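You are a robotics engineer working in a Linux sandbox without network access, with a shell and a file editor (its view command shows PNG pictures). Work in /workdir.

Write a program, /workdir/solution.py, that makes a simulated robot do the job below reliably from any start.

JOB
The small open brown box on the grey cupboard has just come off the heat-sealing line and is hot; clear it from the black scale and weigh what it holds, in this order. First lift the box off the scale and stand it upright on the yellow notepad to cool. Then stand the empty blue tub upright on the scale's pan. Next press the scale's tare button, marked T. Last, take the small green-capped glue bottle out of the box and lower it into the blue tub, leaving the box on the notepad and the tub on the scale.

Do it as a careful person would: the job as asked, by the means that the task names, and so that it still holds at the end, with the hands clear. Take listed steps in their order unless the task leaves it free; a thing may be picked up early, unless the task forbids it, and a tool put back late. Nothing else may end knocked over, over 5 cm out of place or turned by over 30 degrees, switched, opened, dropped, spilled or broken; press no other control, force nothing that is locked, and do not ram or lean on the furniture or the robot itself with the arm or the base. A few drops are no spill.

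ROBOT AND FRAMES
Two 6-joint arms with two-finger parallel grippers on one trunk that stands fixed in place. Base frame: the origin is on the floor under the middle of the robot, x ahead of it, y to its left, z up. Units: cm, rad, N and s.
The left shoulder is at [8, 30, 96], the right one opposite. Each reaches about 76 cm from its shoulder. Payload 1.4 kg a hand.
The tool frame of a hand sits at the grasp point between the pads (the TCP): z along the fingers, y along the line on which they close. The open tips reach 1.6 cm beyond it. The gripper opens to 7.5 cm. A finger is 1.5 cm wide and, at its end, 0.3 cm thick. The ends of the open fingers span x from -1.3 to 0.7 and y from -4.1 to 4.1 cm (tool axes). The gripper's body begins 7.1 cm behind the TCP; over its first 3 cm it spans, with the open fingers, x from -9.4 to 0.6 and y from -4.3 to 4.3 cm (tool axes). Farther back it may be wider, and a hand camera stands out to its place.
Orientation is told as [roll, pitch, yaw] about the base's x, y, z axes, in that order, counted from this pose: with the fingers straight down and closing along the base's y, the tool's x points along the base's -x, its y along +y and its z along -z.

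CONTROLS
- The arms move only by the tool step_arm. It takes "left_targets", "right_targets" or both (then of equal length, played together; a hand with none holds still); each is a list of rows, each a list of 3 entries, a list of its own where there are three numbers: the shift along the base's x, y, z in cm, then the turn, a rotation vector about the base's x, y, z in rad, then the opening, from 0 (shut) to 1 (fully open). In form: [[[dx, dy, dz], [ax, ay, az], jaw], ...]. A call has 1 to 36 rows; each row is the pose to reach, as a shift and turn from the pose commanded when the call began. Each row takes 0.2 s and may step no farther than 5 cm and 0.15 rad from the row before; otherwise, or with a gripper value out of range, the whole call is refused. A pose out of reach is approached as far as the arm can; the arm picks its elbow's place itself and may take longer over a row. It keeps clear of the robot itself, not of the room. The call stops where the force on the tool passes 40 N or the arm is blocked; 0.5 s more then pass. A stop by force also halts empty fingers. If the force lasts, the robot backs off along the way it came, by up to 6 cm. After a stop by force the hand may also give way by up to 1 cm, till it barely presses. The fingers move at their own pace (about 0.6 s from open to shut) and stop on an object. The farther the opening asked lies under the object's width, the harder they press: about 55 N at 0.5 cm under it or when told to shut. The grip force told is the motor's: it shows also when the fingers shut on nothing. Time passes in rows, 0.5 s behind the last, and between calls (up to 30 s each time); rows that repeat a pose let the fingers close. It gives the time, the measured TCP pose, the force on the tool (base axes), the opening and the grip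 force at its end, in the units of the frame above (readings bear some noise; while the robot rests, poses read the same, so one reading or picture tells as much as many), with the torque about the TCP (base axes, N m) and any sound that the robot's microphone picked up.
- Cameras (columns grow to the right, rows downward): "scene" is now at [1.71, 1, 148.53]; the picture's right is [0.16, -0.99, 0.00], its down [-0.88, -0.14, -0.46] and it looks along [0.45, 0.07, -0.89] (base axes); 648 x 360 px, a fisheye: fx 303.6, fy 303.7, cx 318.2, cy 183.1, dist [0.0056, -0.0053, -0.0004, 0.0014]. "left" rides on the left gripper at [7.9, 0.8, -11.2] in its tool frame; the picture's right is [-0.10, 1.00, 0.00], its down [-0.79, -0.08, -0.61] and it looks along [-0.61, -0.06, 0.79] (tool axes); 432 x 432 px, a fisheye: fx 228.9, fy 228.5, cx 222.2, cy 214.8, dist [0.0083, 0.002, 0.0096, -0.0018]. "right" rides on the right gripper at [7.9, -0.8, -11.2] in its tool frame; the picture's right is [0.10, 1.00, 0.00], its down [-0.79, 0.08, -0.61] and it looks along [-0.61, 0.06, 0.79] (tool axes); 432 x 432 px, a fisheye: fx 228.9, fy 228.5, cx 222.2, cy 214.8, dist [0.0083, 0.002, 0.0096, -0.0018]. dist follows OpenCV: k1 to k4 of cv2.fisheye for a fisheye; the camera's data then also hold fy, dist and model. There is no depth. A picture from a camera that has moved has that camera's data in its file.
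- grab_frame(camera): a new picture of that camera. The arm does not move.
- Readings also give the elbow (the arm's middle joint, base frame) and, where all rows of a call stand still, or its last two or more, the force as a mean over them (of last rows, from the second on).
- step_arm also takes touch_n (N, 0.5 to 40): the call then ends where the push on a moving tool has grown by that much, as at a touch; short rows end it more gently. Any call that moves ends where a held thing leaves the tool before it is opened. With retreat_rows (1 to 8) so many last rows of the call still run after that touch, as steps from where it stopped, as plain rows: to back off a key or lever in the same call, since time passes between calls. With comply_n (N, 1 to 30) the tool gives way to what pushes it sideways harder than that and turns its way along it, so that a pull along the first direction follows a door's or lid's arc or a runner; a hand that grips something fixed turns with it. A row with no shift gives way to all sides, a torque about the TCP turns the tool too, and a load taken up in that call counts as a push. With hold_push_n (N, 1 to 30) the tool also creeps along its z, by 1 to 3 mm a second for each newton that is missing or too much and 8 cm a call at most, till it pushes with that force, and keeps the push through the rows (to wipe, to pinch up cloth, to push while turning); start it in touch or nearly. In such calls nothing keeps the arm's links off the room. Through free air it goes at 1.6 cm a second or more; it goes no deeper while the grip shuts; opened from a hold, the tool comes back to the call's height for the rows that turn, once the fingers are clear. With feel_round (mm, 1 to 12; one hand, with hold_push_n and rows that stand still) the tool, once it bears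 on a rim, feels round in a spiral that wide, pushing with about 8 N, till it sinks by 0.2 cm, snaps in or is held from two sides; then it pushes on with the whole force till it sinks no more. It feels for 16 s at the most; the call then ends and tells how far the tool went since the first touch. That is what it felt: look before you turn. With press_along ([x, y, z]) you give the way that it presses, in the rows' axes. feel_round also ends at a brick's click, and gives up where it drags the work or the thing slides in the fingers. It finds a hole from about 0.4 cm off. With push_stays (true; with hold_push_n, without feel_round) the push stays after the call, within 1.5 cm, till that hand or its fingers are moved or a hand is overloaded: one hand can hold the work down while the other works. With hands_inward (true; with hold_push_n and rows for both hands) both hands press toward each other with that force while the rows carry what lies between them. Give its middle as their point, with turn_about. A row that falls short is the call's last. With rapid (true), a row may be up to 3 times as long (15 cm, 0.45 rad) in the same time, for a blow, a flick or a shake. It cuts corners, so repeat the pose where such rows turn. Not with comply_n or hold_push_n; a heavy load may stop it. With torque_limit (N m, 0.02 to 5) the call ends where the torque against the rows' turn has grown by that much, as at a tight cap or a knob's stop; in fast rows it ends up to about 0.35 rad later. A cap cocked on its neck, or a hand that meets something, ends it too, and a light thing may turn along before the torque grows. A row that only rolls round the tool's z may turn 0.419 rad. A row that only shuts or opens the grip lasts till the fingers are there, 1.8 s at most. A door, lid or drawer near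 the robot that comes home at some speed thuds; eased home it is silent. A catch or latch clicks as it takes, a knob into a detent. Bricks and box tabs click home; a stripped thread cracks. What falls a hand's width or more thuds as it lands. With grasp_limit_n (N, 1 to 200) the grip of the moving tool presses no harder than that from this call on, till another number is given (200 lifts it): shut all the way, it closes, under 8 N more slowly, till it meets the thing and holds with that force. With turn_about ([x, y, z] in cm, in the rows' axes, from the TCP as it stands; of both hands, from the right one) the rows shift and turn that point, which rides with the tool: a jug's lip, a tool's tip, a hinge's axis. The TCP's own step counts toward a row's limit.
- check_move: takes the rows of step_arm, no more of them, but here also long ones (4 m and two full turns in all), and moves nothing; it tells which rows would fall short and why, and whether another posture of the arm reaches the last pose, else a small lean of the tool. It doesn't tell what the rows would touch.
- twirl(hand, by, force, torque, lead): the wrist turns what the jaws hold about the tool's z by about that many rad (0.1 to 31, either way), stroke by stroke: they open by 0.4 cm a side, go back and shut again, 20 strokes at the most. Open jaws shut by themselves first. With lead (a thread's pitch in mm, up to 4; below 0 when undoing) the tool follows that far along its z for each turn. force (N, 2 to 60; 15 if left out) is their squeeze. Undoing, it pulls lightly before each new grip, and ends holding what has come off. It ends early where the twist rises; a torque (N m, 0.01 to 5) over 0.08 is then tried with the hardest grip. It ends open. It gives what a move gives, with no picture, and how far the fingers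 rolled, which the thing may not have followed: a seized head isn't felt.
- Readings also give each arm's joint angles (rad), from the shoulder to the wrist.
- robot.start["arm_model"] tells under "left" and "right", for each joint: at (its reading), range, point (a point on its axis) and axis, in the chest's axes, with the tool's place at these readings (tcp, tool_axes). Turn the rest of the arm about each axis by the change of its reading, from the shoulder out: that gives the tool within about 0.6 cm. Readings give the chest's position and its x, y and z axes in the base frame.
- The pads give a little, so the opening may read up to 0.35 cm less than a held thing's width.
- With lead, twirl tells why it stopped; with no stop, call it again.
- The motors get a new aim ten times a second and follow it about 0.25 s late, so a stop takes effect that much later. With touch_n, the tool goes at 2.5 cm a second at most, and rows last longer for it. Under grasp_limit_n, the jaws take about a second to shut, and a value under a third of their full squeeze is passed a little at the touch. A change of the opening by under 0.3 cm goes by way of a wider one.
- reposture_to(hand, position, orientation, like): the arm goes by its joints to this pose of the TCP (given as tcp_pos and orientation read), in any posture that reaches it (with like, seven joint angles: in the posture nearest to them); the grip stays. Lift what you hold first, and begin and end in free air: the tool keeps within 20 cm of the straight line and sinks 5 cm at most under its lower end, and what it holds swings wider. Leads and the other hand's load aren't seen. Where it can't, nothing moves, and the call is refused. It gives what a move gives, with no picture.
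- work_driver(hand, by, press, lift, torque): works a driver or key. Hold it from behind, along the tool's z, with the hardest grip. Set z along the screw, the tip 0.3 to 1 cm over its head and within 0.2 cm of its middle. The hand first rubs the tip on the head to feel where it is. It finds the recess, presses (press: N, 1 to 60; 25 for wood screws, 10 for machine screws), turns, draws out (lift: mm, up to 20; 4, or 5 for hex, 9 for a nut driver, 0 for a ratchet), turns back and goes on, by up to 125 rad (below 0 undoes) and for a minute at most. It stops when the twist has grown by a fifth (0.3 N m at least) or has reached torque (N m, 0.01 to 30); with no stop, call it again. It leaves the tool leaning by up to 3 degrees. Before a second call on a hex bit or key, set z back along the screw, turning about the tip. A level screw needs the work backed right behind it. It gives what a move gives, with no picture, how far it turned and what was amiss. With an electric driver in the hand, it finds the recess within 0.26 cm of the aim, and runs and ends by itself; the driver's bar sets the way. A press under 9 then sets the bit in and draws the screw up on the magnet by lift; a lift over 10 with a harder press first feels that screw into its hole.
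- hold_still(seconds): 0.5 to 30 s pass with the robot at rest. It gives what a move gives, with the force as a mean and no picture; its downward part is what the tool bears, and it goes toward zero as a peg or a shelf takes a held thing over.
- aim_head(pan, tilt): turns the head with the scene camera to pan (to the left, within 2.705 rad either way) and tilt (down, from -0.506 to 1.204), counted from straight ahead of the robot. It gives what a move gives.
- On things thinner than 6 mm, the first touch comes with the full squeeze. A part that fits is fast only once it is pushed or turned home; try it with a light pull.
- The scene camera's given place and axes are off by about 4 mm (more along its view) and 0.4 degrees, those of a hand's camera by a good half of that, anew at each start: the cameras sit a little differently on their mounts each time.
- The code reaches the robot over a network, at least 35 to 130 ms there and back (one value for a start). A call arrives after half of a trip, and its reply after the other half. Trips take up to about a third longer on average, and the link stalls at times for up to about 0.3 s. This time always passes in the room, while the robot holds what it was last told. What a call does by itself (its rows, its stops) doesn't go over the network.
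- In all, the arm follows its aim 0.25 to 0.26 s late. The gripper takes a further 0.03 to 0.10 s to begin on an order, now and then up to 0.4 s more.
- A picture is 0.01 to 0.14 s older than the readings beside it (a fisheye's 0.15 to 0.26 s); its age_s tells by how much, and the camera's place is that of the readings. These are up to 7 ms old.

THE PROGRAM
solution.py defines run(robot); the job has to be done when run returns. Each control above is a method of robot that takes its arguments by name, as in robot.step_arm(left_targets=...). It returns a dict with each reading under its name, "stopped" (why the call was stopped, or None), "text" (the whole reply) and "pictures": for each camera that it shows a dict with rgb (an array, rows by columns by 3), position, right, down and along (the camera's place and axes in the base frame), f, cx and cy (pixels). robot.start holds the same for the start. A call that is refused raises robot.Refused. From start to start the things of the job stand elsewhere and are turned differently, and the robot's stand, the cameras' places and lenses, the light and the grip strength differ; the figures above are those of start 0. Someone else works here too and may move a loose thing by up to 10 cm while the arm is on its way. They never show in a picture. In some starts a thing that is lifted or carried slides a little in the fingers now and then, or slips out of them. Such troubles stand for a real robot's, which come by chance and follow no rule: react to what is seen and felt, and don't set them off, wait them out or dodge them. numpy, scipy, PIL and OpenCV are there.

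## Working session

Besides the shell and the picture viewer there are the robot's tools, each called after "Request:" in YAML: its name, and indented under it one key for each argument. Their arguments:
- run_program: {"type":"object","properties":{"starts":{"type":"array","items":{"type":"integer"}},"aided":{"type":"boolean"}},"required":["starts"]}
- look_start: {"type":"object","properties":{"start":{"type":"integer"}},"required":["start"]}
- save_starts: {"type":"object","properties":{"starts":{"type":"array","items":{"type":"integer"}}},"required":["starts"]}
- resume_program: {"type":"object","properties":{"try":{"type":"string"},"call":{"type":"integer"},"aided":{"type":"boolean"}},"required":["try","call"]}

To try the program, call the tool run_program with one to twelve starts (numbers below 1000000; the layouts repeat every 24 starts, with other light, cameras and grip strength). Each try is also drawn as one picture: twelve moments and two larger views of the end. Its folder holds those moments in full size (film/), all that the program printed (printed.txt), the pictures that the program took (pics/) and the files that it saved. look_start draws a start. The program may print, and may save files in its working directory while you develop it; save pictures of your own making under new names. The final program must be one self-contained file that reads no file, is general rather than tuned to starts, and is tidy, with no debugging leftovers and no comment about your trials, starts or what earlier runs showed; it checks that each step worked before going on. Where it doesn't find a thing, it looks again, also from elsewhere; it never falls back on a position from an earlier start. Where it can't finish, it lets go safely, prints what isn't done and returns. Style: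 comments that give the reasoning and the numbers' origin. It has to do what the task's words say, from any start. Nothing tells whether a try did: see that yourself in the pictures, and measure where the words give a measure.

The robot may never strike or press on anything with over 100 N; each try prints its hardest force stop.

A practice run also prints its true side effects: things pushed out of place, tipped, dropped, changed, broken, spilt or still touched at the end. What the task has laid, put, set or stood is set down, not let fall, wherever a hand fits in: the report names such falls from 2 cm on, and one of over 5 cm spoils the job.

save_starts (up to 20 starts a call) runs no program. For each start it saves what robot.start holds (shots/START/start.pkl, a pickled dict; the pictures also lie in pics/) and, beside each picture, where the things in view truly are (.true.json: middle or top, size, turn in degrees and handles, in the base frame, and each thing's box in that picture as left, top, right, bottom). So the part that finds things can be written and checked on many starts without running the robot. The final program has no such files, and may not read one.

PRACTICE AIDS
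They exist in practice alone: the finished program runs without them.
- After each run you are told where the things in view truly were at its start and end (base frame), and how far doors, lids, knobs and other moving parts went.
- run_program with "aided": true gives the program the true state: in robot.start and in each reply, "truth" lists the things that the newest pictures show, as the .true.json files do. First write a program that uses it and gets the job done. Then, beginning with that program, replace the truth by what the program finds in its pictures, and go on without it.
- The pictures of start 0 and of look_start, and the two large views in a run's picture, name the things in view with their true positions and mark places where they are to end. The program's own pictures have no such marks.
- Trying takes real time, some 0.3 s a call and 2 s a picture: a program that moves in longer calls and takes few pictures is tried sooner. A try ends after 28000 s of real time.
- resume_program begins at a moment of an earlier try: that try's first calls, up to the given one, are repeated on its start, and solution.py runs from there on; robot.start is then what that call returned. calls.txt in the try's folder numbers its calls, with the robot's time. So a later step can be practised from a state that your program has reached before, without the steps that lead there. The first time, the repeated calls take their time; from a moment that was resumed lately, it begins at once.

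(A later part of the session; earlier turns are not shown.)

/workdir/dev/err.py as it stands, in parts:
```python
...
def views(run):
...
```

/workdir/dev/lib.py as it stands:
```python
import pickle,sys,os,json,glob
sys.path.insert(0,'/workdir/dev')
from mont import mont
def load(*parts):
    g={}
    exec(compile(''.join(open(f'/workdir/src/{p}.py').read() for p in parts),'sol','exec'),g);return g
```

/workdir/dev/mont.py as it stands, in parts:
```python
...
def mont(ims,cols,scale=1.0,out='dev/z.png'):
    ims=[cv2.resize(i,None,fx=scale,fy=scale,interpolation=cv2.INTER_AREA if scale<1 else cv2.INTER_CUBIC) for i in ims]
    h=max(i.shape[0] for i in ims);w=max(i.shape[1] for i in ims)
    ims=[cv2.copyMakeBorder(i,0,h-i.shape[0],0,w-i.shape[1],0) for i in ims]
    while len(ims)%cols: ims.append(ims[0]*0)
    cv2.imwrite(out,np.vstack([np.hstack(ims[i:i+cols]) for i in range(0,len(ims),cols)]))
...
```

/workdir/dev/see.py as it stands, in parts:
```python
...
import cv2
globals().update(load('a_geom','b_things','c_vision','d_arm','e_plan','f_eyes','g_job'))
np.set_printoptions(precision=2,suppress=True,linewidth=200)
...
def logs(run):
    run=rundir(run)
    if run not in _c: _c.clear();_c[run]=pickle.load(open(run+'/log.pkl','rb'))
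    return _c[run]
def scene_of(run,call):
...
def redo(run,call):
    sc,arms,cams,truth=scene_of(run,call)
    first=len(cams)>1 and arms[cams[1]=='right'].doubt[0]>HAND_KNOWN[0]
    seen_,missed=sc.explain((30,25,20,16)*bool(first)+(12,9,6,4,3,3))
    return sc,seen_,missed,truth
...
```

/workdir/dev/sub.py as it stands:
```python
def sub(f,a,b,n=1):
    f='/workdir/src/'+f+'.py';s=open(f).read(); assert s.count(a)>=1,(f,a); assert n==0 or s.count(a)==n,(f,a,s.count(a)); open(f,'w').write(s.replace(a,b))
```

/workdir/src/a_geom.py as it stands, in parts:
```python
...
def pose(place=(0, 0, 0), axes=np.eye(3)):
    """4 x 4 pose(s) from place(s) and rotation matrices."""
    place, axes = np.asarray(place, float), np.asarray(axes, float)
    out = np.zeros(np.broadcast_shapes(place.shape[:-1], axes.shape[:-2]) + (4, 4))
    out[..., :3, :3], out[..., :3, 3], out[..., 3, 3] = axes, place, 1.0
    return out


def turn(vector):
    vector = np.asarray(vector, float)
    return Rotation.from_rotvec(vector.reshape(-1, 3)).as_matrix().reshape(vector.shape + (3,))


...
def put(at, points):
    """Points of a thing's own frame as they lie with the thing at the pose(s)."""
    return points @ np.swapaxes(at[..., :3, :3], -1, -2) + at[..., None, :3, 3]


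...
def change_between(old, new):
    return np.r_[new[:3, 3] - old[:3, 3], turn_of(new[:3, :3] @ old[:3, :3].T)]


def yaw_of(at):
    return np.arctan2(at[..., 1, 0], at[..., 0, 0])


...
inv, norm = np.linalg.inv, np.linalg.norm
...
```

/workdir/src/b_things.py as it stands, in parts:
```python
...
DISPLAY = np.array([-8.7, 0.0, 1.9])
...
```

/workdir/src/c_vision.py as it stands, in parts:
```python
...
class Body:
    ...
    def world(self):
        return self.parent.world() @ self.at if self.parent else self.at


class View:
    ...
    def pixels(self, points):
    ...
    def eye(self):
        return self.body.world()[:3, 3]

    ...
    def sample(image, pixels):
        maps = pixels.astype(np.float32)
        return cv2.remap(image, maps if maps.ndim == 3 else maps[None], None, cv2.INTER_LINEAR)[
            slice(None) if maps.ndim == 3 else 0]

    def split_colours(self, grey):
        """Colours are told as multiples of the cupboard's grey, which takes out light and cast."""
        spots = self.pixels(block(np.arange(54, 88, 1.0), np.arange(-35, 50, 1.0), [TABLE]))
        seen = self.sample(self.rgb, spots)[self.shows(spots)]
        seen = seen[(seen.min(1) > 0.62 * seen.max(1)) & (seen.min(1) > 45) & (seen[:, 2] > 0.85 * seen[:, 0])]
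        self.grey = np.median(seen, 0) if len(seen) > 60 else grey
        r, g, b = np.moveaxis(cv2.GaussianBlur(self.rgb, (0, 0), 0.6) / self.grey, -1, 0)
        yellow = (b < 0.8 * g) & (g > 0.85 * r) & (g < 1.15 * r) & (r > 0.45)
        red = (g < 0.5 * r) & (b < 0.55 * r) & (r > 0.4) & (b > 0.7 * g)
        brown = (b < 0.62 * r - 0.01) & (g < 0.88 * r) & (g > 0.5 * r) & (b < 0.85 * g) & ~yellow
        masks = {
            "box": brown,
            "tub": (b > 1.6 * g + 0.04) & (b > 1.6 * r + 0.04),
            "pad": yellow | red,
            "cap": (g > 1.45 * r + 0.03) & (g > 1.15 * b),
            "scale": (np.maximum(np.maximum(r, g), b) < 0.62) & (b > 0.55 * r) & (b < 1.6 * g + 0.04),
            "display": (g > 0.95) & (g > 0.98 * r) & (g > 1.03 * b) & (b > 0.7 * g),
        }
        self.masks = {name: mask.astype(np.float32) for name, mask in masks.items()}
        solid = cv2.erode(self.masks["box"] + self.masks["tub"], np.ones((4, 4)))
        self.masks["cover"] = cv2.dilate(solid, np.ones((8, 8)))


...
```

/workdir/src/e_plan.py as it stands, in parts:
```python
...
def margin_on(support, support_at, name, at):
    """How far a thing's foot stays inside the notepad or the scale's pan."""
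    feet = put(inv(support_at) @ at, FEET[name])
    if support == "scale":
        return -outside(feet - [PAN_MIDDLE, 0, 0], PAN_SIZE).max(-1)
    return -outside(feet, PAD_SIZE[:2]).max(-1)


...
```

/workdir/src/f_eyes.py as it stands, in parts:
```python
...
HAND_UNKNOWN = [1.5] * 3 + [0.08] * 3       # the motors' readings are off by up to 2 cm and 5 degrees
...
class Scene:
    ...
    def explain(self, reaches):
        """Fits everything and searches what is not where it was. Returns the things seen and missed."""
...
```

```bash
cd /workdir/dev && export OMP_NUM_THREADS=1 && cat > kin.py <<'EOF'
from see import *
data=[]
for run in sorted(glob.glob('/workdir/runs/01[01]_start*')):
    log,looks=logs(run)
    for call,b in looks:
        if len(b[2])<2: continue
        sc,arms,cams,truth=scene_of(run,call)
        if sc.carried: continue
        arm=arms[cams[1]=='right'];first=arm.doubt[0]>.5
        sc.hands[arm.name].spread=np.array(HAND_UNKNOWN)
        sc.explain((30,25,20,16)*bool(first)+(12,9,6,4,3,3))
        n=sum(s[1,0]*s[1,1] for s in sc.scores.values());k=sum(s[1,0]*s[1,1]>25 for s in sc.scores.values())
        if k<2: continue
        data.append((run[-11:],arm.name,call,np.array(log[call-2][2][arm.name+'_joint angles']),arm.read,sc.hands[arm.name].at,log[0][2]['arm_model'][arm.name]))
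pickle.dump(data,open('kin.pkl','wb'));print(len(data))
EOF
python3 kin.py; cat > kin2.py <<'EOF'
from see import *
data=pickle.load(open('kin.pkl','rb'))
def jac(m,q,tcp):
    T=np.eye(4);cols=[]
    for p,a,q0,q1 in zip(m['point'],m['axis'],m['at'],q):
        p=put(T,np.array([p])+[0,0,96])[0];a=T[:3,:3]@a
        if norm(a)>.5: cols.append(np.r_[np.cross(a,tcp-p),a]);T=pose(p,turn(a*(q1-q0)))@pose(-p)@T
    return np.array(cols).T
from itertools import groupby
for key in sorted({d[:2] for d in data}):
    D=[d for d in data if d[:2]==key]
    if len(D)<5: continue
    E=np.array([change_between(d[4],d[5]) for d in D]);J=np.array([jac(d[6],d[3],d[4][:3,3]) for d in D]);W=np.array([1,1,1,20,20,20])
    Jt=np.array([np.kron(np.eye(2),d[4][:3,:3]) for d in D]);Jw=np.array([np.vstack([np.c_[np.eye(3),-np.cross(np.eye(3),d[4][:3,3]-[65,0,90])*1],np.c_[np.zeros((3,3)),np.eye(3)]]) for d in D])
    out=[]
    for A in(Jt,J,np.concatenate([J,Jw[:,:,:3]],2)):
        x=np.linalg.lstsq((A*W[:,None]).reshape(-1,A.shape[2]),(E*W).ravel(),rcond=None)[0];R=E-A@x
        out.append('%.2f/%.2f'%(np.sqrt((R[:,:3]**2).sum(1).mean()),np.degrees(np.sqrt((R[:,3:]**2).sum(1).mean()))))
    print(key,len(D),out,np.degrees(x[:6]).round(1),x[6:])
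EOF
python3 kin2.py
```

```text
45
('/011_start0', 'left') 19 ['0.67/0.49', '0.40/0.41', '0.24/0.38'] [-0.2 -0.  -1.1  2.5 -0.3 -3.7] [ 1.46 -0.23 -0.47]
('/011_start0', 'right') 5 ['0.35/0.85', '0.40/0.42', '0.17/0.39'] [ 0.7  2.1 -5.   5.9  0.9 -1.1] [ 1.32 -0.68 -0.86]
('/011_start4', 'right') 13 ['0.47/1.54', '0.39/1.30', '0.33/1.29'] [ 0.1  1.9 -4.5  4.9  2.9 -0.3] [ 0.23  0.78 -0.76]
('/011_start5', 'left') 5 ['0.24/0.53', '0.26/0.65', '0.14/0.43'] [ 0.2  0.2 -0.2  1.1  1.9  0.3] [-0.07 -1.18  0.14]
```

```bash
cd /workdir/dev && export OMP_NUM_THREADS=1 && python3 - <<'EOF'
from see import *
sc,arms,cams,truth=scene_of('0',56);v=sc.views[1]
a=v.rgb[:70,150:230][::-1,::-1,::-1].astype(np.uint8)
m=np.dstack([v.masks['cover'],v.masks['pad'],v.masks['box']])[:70,150:230][::-1,::-1]*255
cv2.imwrite('z.png',cv2.resize(np.hstack([a,m.astype(np.uint8)]),None,fx=4,fy=4,interpolation=0))
EOF
```

```text
(no output)
```

View /workdir/dev/z.png

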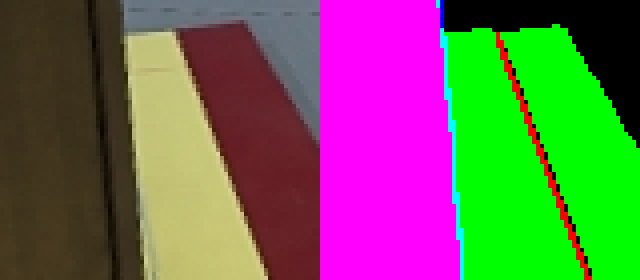

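```bash
cd /workdir/dev && export OMP_NUM_THREADS=1 && python3 - <<'EOF'
from sub import sub
sub('c_vision','''        brown = (b < 0.62 * r - 0.01) & (g < 0.88 * r) & (g > 0.5 * r) & (b < 0.85 * g) & ~yellow
''','''        # The notepad's paper and its red binding blend to a brown seam, which is closed.
        pad = cv2.morphologyEx((yellow | red).astype(np.uint8), cv2.MORPH_CLOSE, np.ones((5, 5))) > 0
        brown = (b < 0.62 * r - 0.01) & (g < 0.88 * r) & (g > 0.5 * r) & (b < 0.85 * g) & ~pad
''')
sub('c_vision','"pad": yellow | red,','"pad": pad,')
from see import *
ims=[]
for c in (139,144,148,157,161,165,169,173,177,181,187,190):
    sc,_,_,truth=redo('0',c);v=sc.views[-1]
    y,x=np.meshgrid(np.arange(4.5,-8,-.05),np.arange(2.5,-2.5,-.05))
    P=put(sc.bodies['scale'].world(),np.stack([x+DISPLAY[0],y,0*x+DISPLAY[2]],-1).reshape(-1,3))
    i=v.sample(v.rgb,v.pixels(P).reshape(*x.shape,2)).astype(np.uint8)[:,:,::-1].copy();cv2.putText(i,str(c),(3,14),0,.5,(0,255,255),1);ims.append(i)
mont(ims,4,1,'z.png')
for c in (56,72):
    sc,s,m,truth=redo('0',c);print({n:x.round(2).tolist() for n,x in sc.scores.items()})
EOF
```

```text
{'scale': [[0.0, 0.0], [0.0, 0.0]], 'pad': [[47.0, 0.96], [43.0, 1.0]], 'box': [[35.0, 0.91], [211.0, 0.99]], 'tub': [[45.0, 1.0], [0.0, 0.0]], 'bottle': [[0.0, 0.0], [0.0, 0.0]]}
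{'scale': [[15.0, 1.0], [0.0, 0.0]], 'pad': [[42.0, 0.98], [56.0, 1.0]], 'box': [[17.0, 0.65], [210.0, 0.99]], 'tub': [[45.0, 1.0], [0.0, 0.0]], 'bottle': [[0.0, 0.0], [0.0, 0.0]]}
```

View /workdir/dev/z.png

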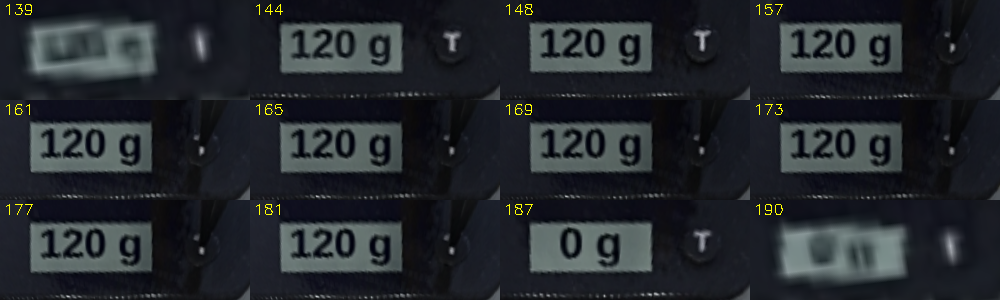

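```bash
cd /workdir/dev && export OMP_NUM_THREADS=1 && python3 see.py 4 134h 196h 205s && cp z.png z1.png && python3 see.py 0 304h 274h 113h && python3 -c "
import cv2,numpy as np
cv2.imwrite('z.png',cv2.resize(np.vstack([cv2.imread('z1.png'),cv2.imread('z.png')]),None,fx=.8,fy=.8,interpolation=3))
from see import *
for c in (142,205):
    sc,s,m,t=redo('4',c);w=sc.world();print(margin_on('scale',w['scale'],'tub',w['tub']),(inv(w['scale'])@w['tub'])[:3,3],np.degrees(yaw_of(inv(w['scale'])@w['tub'])),t['kitchen scale'],t['blue tub']['centre'])
"
```

```text
134 pad[77:100,31:93] box[47:91,54:98] tub[0:0,208:90] bot[14:100,0:0] sca![23:95,48:10]
196 pad?[0:0,0:0] box[22:90,0:0] tub[0:0,219:90] bot?[0:0,0:0] sca[12:100,92:100]
205 pad[77:100] box[47:95] tub[59:100] bot[14:100] sca[44:95]
304 sca[0:0,13:69] pad[96:98,19:100] box[50:100,0:0] tub[18:100,221:97] bot![0:0,30:43]
274 sca[0:0,12:75] pad[62:98,128:96] box[46:100,107:99] tub?[5:100,0:0] bot[0:0,66:95]
113 sca[6:83,49:61] pad[96:98,0:0] box[50:100,0:0] tub[35:100,155:98] bot[14:100,0:0]Traceback (most recent call last):
  File "<string>", line 6, in <module>
    sc,s,m,t=redo('4',c);w=sc.world();print(margin_on('scale',w['scale'],'tub',w['tub']),(inv(w['scale'])@w['tub'])[:3,3],np.degrees(yaw_of(inv(w['scale'])@w['tub'])),t['kitchen scale'],t['blue tub']['centre'])
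                                                                                                                                                                       ~^^^^^^^^^^^^^^^^^
KeyError: 'kitchen scale'
```

View /workdir/dev/z.png

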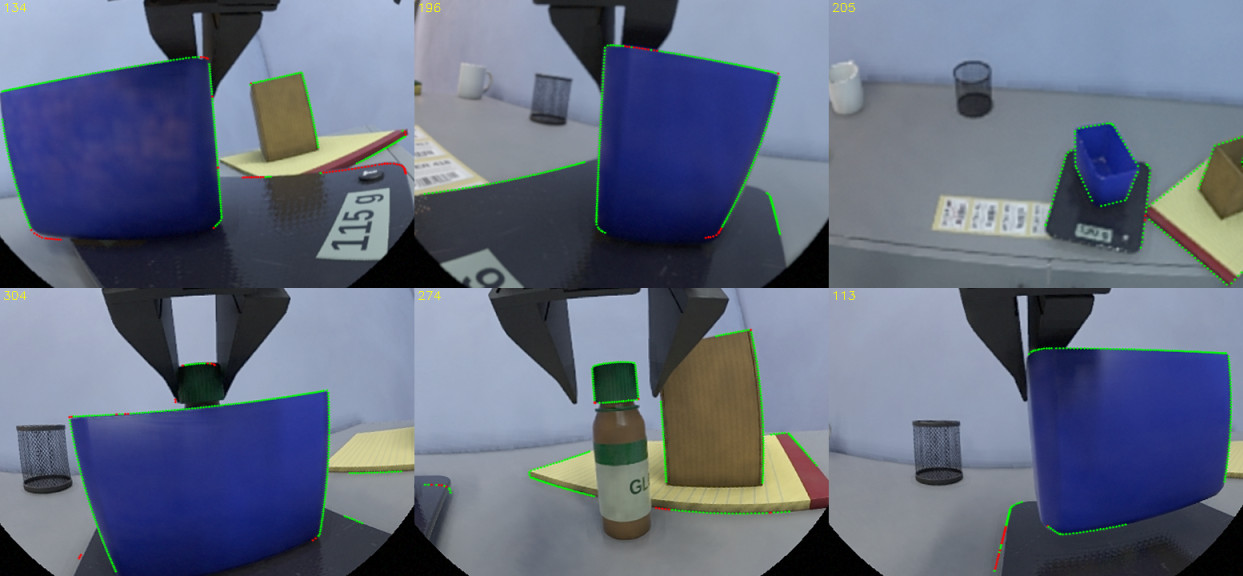

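```bash
cd /workdir/dev && export OMP_NUM_THREADS=1 && python3 - <<'EOF'
from see import *
for c in (142,205):
    sc,s,m,t=redo('4',c);w=sc.world();print(margin_on('scale',w['scale'],'tub',w['tub']),(inv(w['scale'])@w['tub'])[:3,3],np.degrees(yaw_of(inv(w['scale'])@w['tub'])),np.degrees(yaw_of(w['scale'])),list(t))
for run,c in (('0',304),('0',295),('0',224),('0',274)):
    sc,s,m,t=redo(run,c);v=sc.views[1];p=v.pixels(put(sc.bodies['bottle'].world(),np.array([[0,0,9.6]])))[0].astype(int)
    r=cv2.GaussianBlur(v.rgb,(0,0),.6)/v.grey
    print(v.grey,r[p[1],p[0]-28:p[0]+29:5].T)
print(json.load(open(glob.glob('/workdir/shots/4/pics/*scene.true.json')[0]))['things'][:0] if 0 else [ (t['name'],t.get('centre'),t.get('size')) for t in (lambda j:j if isinstance(j,list) else j['things'])(json.load(open(glob.glob('/workdir/shots/4/pics/*scene.true.json')[0]))) if 'scale' in t['name'] or 'pan' in t['name'] or 'tub' in t['name']])
EOF
cat pl.py
```

```text
-3.671116658496495 [3.45 4.63 2.04] 48.74505393412895 -9.634166025200889 ['small open box', 'notepad', 'blue tub', 'kitchen scale pan', 'kitchen scale tare button', 'blue tray', 'lid', 'sponge', 'crossed-out label']
-0.9981093912735348 [3.32 0.76 1.8 ] 29.99836438576148 -9.535103777726507 ['small open box', 'notepad', 'blue tub', 'kitchen scale pan', 'kitchen scale tare button', 'lid', 'sponge', 'crossed-out label']
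[110.08 116.   123.77] [[0.09 0.06 0.04 0.05 0.05 0.04 0.03 0.03 0.03 0.1  0.01 0.37]
 [0.12 0.17 0.15 0.18 0.18 0.16 0.13 0.13 0.12 0.16 0.03 0.4 ]
 [0.12 0.12 0.08 0.11 0.09 0.08 0.07 0.07 0.08 0.11 0.02 0.48]]
[116.76 123.21 131.64] [[0.1  0.09 0.06 0.09 0.1  0.08 0.08 0.07 0.06 0.11 0.03 0.36]
 [0.16 0.24 0.24 0.28 0.29 0.26 0.23 0.2  0.17 0.17 0.04 0.4 ]
 [0.15 0.18 0.14 0.16 0.17 0.15 0.14 0.12 0.1  0.12 0.05 0.48]]
[ 91.95 102.64 110.02] [[0.18 0.12 0.08 0.12 0.08 0.11 0.11 0.11 0.12 0.11 0.15 0.34]
 [0.2  0.17 0.28 0.35 0.33 0.37 0.38 0.37 0.38 0.38 0.4  0.38]
 [0.23 0.15 0.21 0.24 0.22 0.24 0.25 0.22 0.22 0.2  0.23 0.47]]
[105.95 112.35 122.98] [[1.14 0.89 0.1  0.1  0.12 0.13 0.14 0.12 0.12 0.09 0.06 1.18]
 [1.23 0.99 0.33 0.31 0.32 0.33 0.33 0.31 0.31 0.27 0.17 1.24]
 [1.38 1.07 0.18 0.17 0.18 0.19 0.19 0.16 0.17 0.14 0.15 1.38]]
[('blue tub', [74.3, 27.1, 86.4], [13.0, 7.8, 8.8]), ('kitchen scale pan', None, [14.6, 14.0]), ('kitchen scale tare button', [54.4, -9.6, 83.9], None), ('kitchen scale', [63.0, -4.1, 82.9], [17.0, 22.0, 1.8])]
from lib import *
import time
globals().update(load('a_geom','b_things','c_vision','d_arm','e_plan','f_eyes','g_job'))
np.set_printoptions(precision=2,suppress=True,linewidth=200)
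def true_world(s):
    T={}
    for c in ['scene','left','right']:
        for t in json.load(open(f'shots/{s%24}/pics/000_{c}.true.json'))['things']: T.setdefault(t['name'],t)
    def st(n,z,dy=0): t=T[n];return standing(t['centre'][0],t['centre'][1],z,rad(t['yaw']+dy))
    return dict(box=st('small open box',83.8),tub=st('blue tub',82),pad=st('notepad',82,90),scale=st('kitchen scale',82,90),bottle=st('small open box',84.1))

def desc(m,w,name):
    t=m.goal@m.grip;p=w[name]@m.grip
    where='tub' if name=='bottle' and holder_of(w,m.goal)=='tub' else {82.0:'table',82.8:'pad',83.8:'pan'}.get(round(m.goal[2,3],1))
    ex=' m%.1f'%margin_on('pad',w['pad'],name,m.goal) if where=='pad' else ''
    if name=='bottle': ex+=' g%.1f'%m.gap
    return '%s %s>%s%s p%.0f d%.1f s%.1f/%.1f (%.1f)'%(name,m.arm.name[0],where,ex,np.degrees(np.arccos(-p[2,2])),{'box':12.2,'tub':8.8,'bottle':11}[name]-m.grip[2,3],m.arm.posture(p)[0],m.arm.posture(t)[0],m.price)
if __name__=='__main__':
  arms=[Arm('left'),Arm('right')]
  for s in map(int,sys.argv[1:]):
    w=true_world(s);out=[];t=time.time()
    for name in ('box','tub','bottle'):
        for k in range(3):
            m=plan_move(arms,w,name)
            if m is None: out.append(name+' NONE');break
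            out.append(desc(m,w,name))
            if name=='box': w['bottle']=m.goal@inv(w['box'])@w['bottle']
            w[name]=m.goal
            if {'box':lambda:margin_on('pad',w['pad'],name,m.goal)>.9,'tub':lambda:m.goal[2,3]>83.7,'bottle':lambda:holder_of(w,m.goal)=='tub'}[name](): break
    print(s,' | '.join(out),'%.0fs'%(time.time()-t),flush=True)
```

```bash
cd /workdir/dev && export OMP_NUM_THREADS=1 && python3 - <<'EOF'
from see import *
names={}
for s in range(24):
    for f in glob.glob(f'/workdir/shots/{s}/pics/*.true.json'):
        for t in json.load(open(f))['things']:
            if t.get('centre'): names.setdefault(t['name'],{})[s]=t
for n,d in names.items():
    if 'label' in n and 'sheet' not in n or 'door' in n: continue
    c=np.array([t['centre'] for t in d.values()]);print(n,len(d),c.min(0),c.max(0),next(iter(d.values())).get('size'))
sc,s,m,t=redo('4',142);print(t['blue tray'])
EOF
```

```text
small open box 24 [64.8 -4.1 89.9] [69.8 23.8 89.9] [13.0, 8.2, 12.2]
notepad 24 [ 58.6 -35.7  82.4] [79.  -6.7 82.4] [21.0, 29.7, 0.8]
blue tub 24 [66.  27.1 86.4] [75.6 45.7 86.4] [13.0, 7.8, 8.8]
kitchen scale tare button 24 [54.4 -9.6 83.9] [59.4 18.3 83.9] None
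glue bottle 24 [64.8 -4.1 89.4] [69.8 23.8 89.4] [3.2, 3.2, 10.6]
label backing sheet 24 [57. 11. 82.] [62. 36. 82.] [8.0, 23.0, 0.0]
kitchen scale 24 [63.  -4.1 82.9] [68.  23.8 82.9] [17.0, 22.0, 1.8]
lid 21 [64.8 -1.1 93.9] [69.8 23.8 94. ] [2.7, 2.7, 2.2]
sponge 11 [64.5 50.8 83.6] [64.5 65.8 83.6] None
{'name': 'blue tray', 'top': [66.0, -4.7, 84.2], 'size': [11.2, 6.0], 'yaw': 38.0}
```

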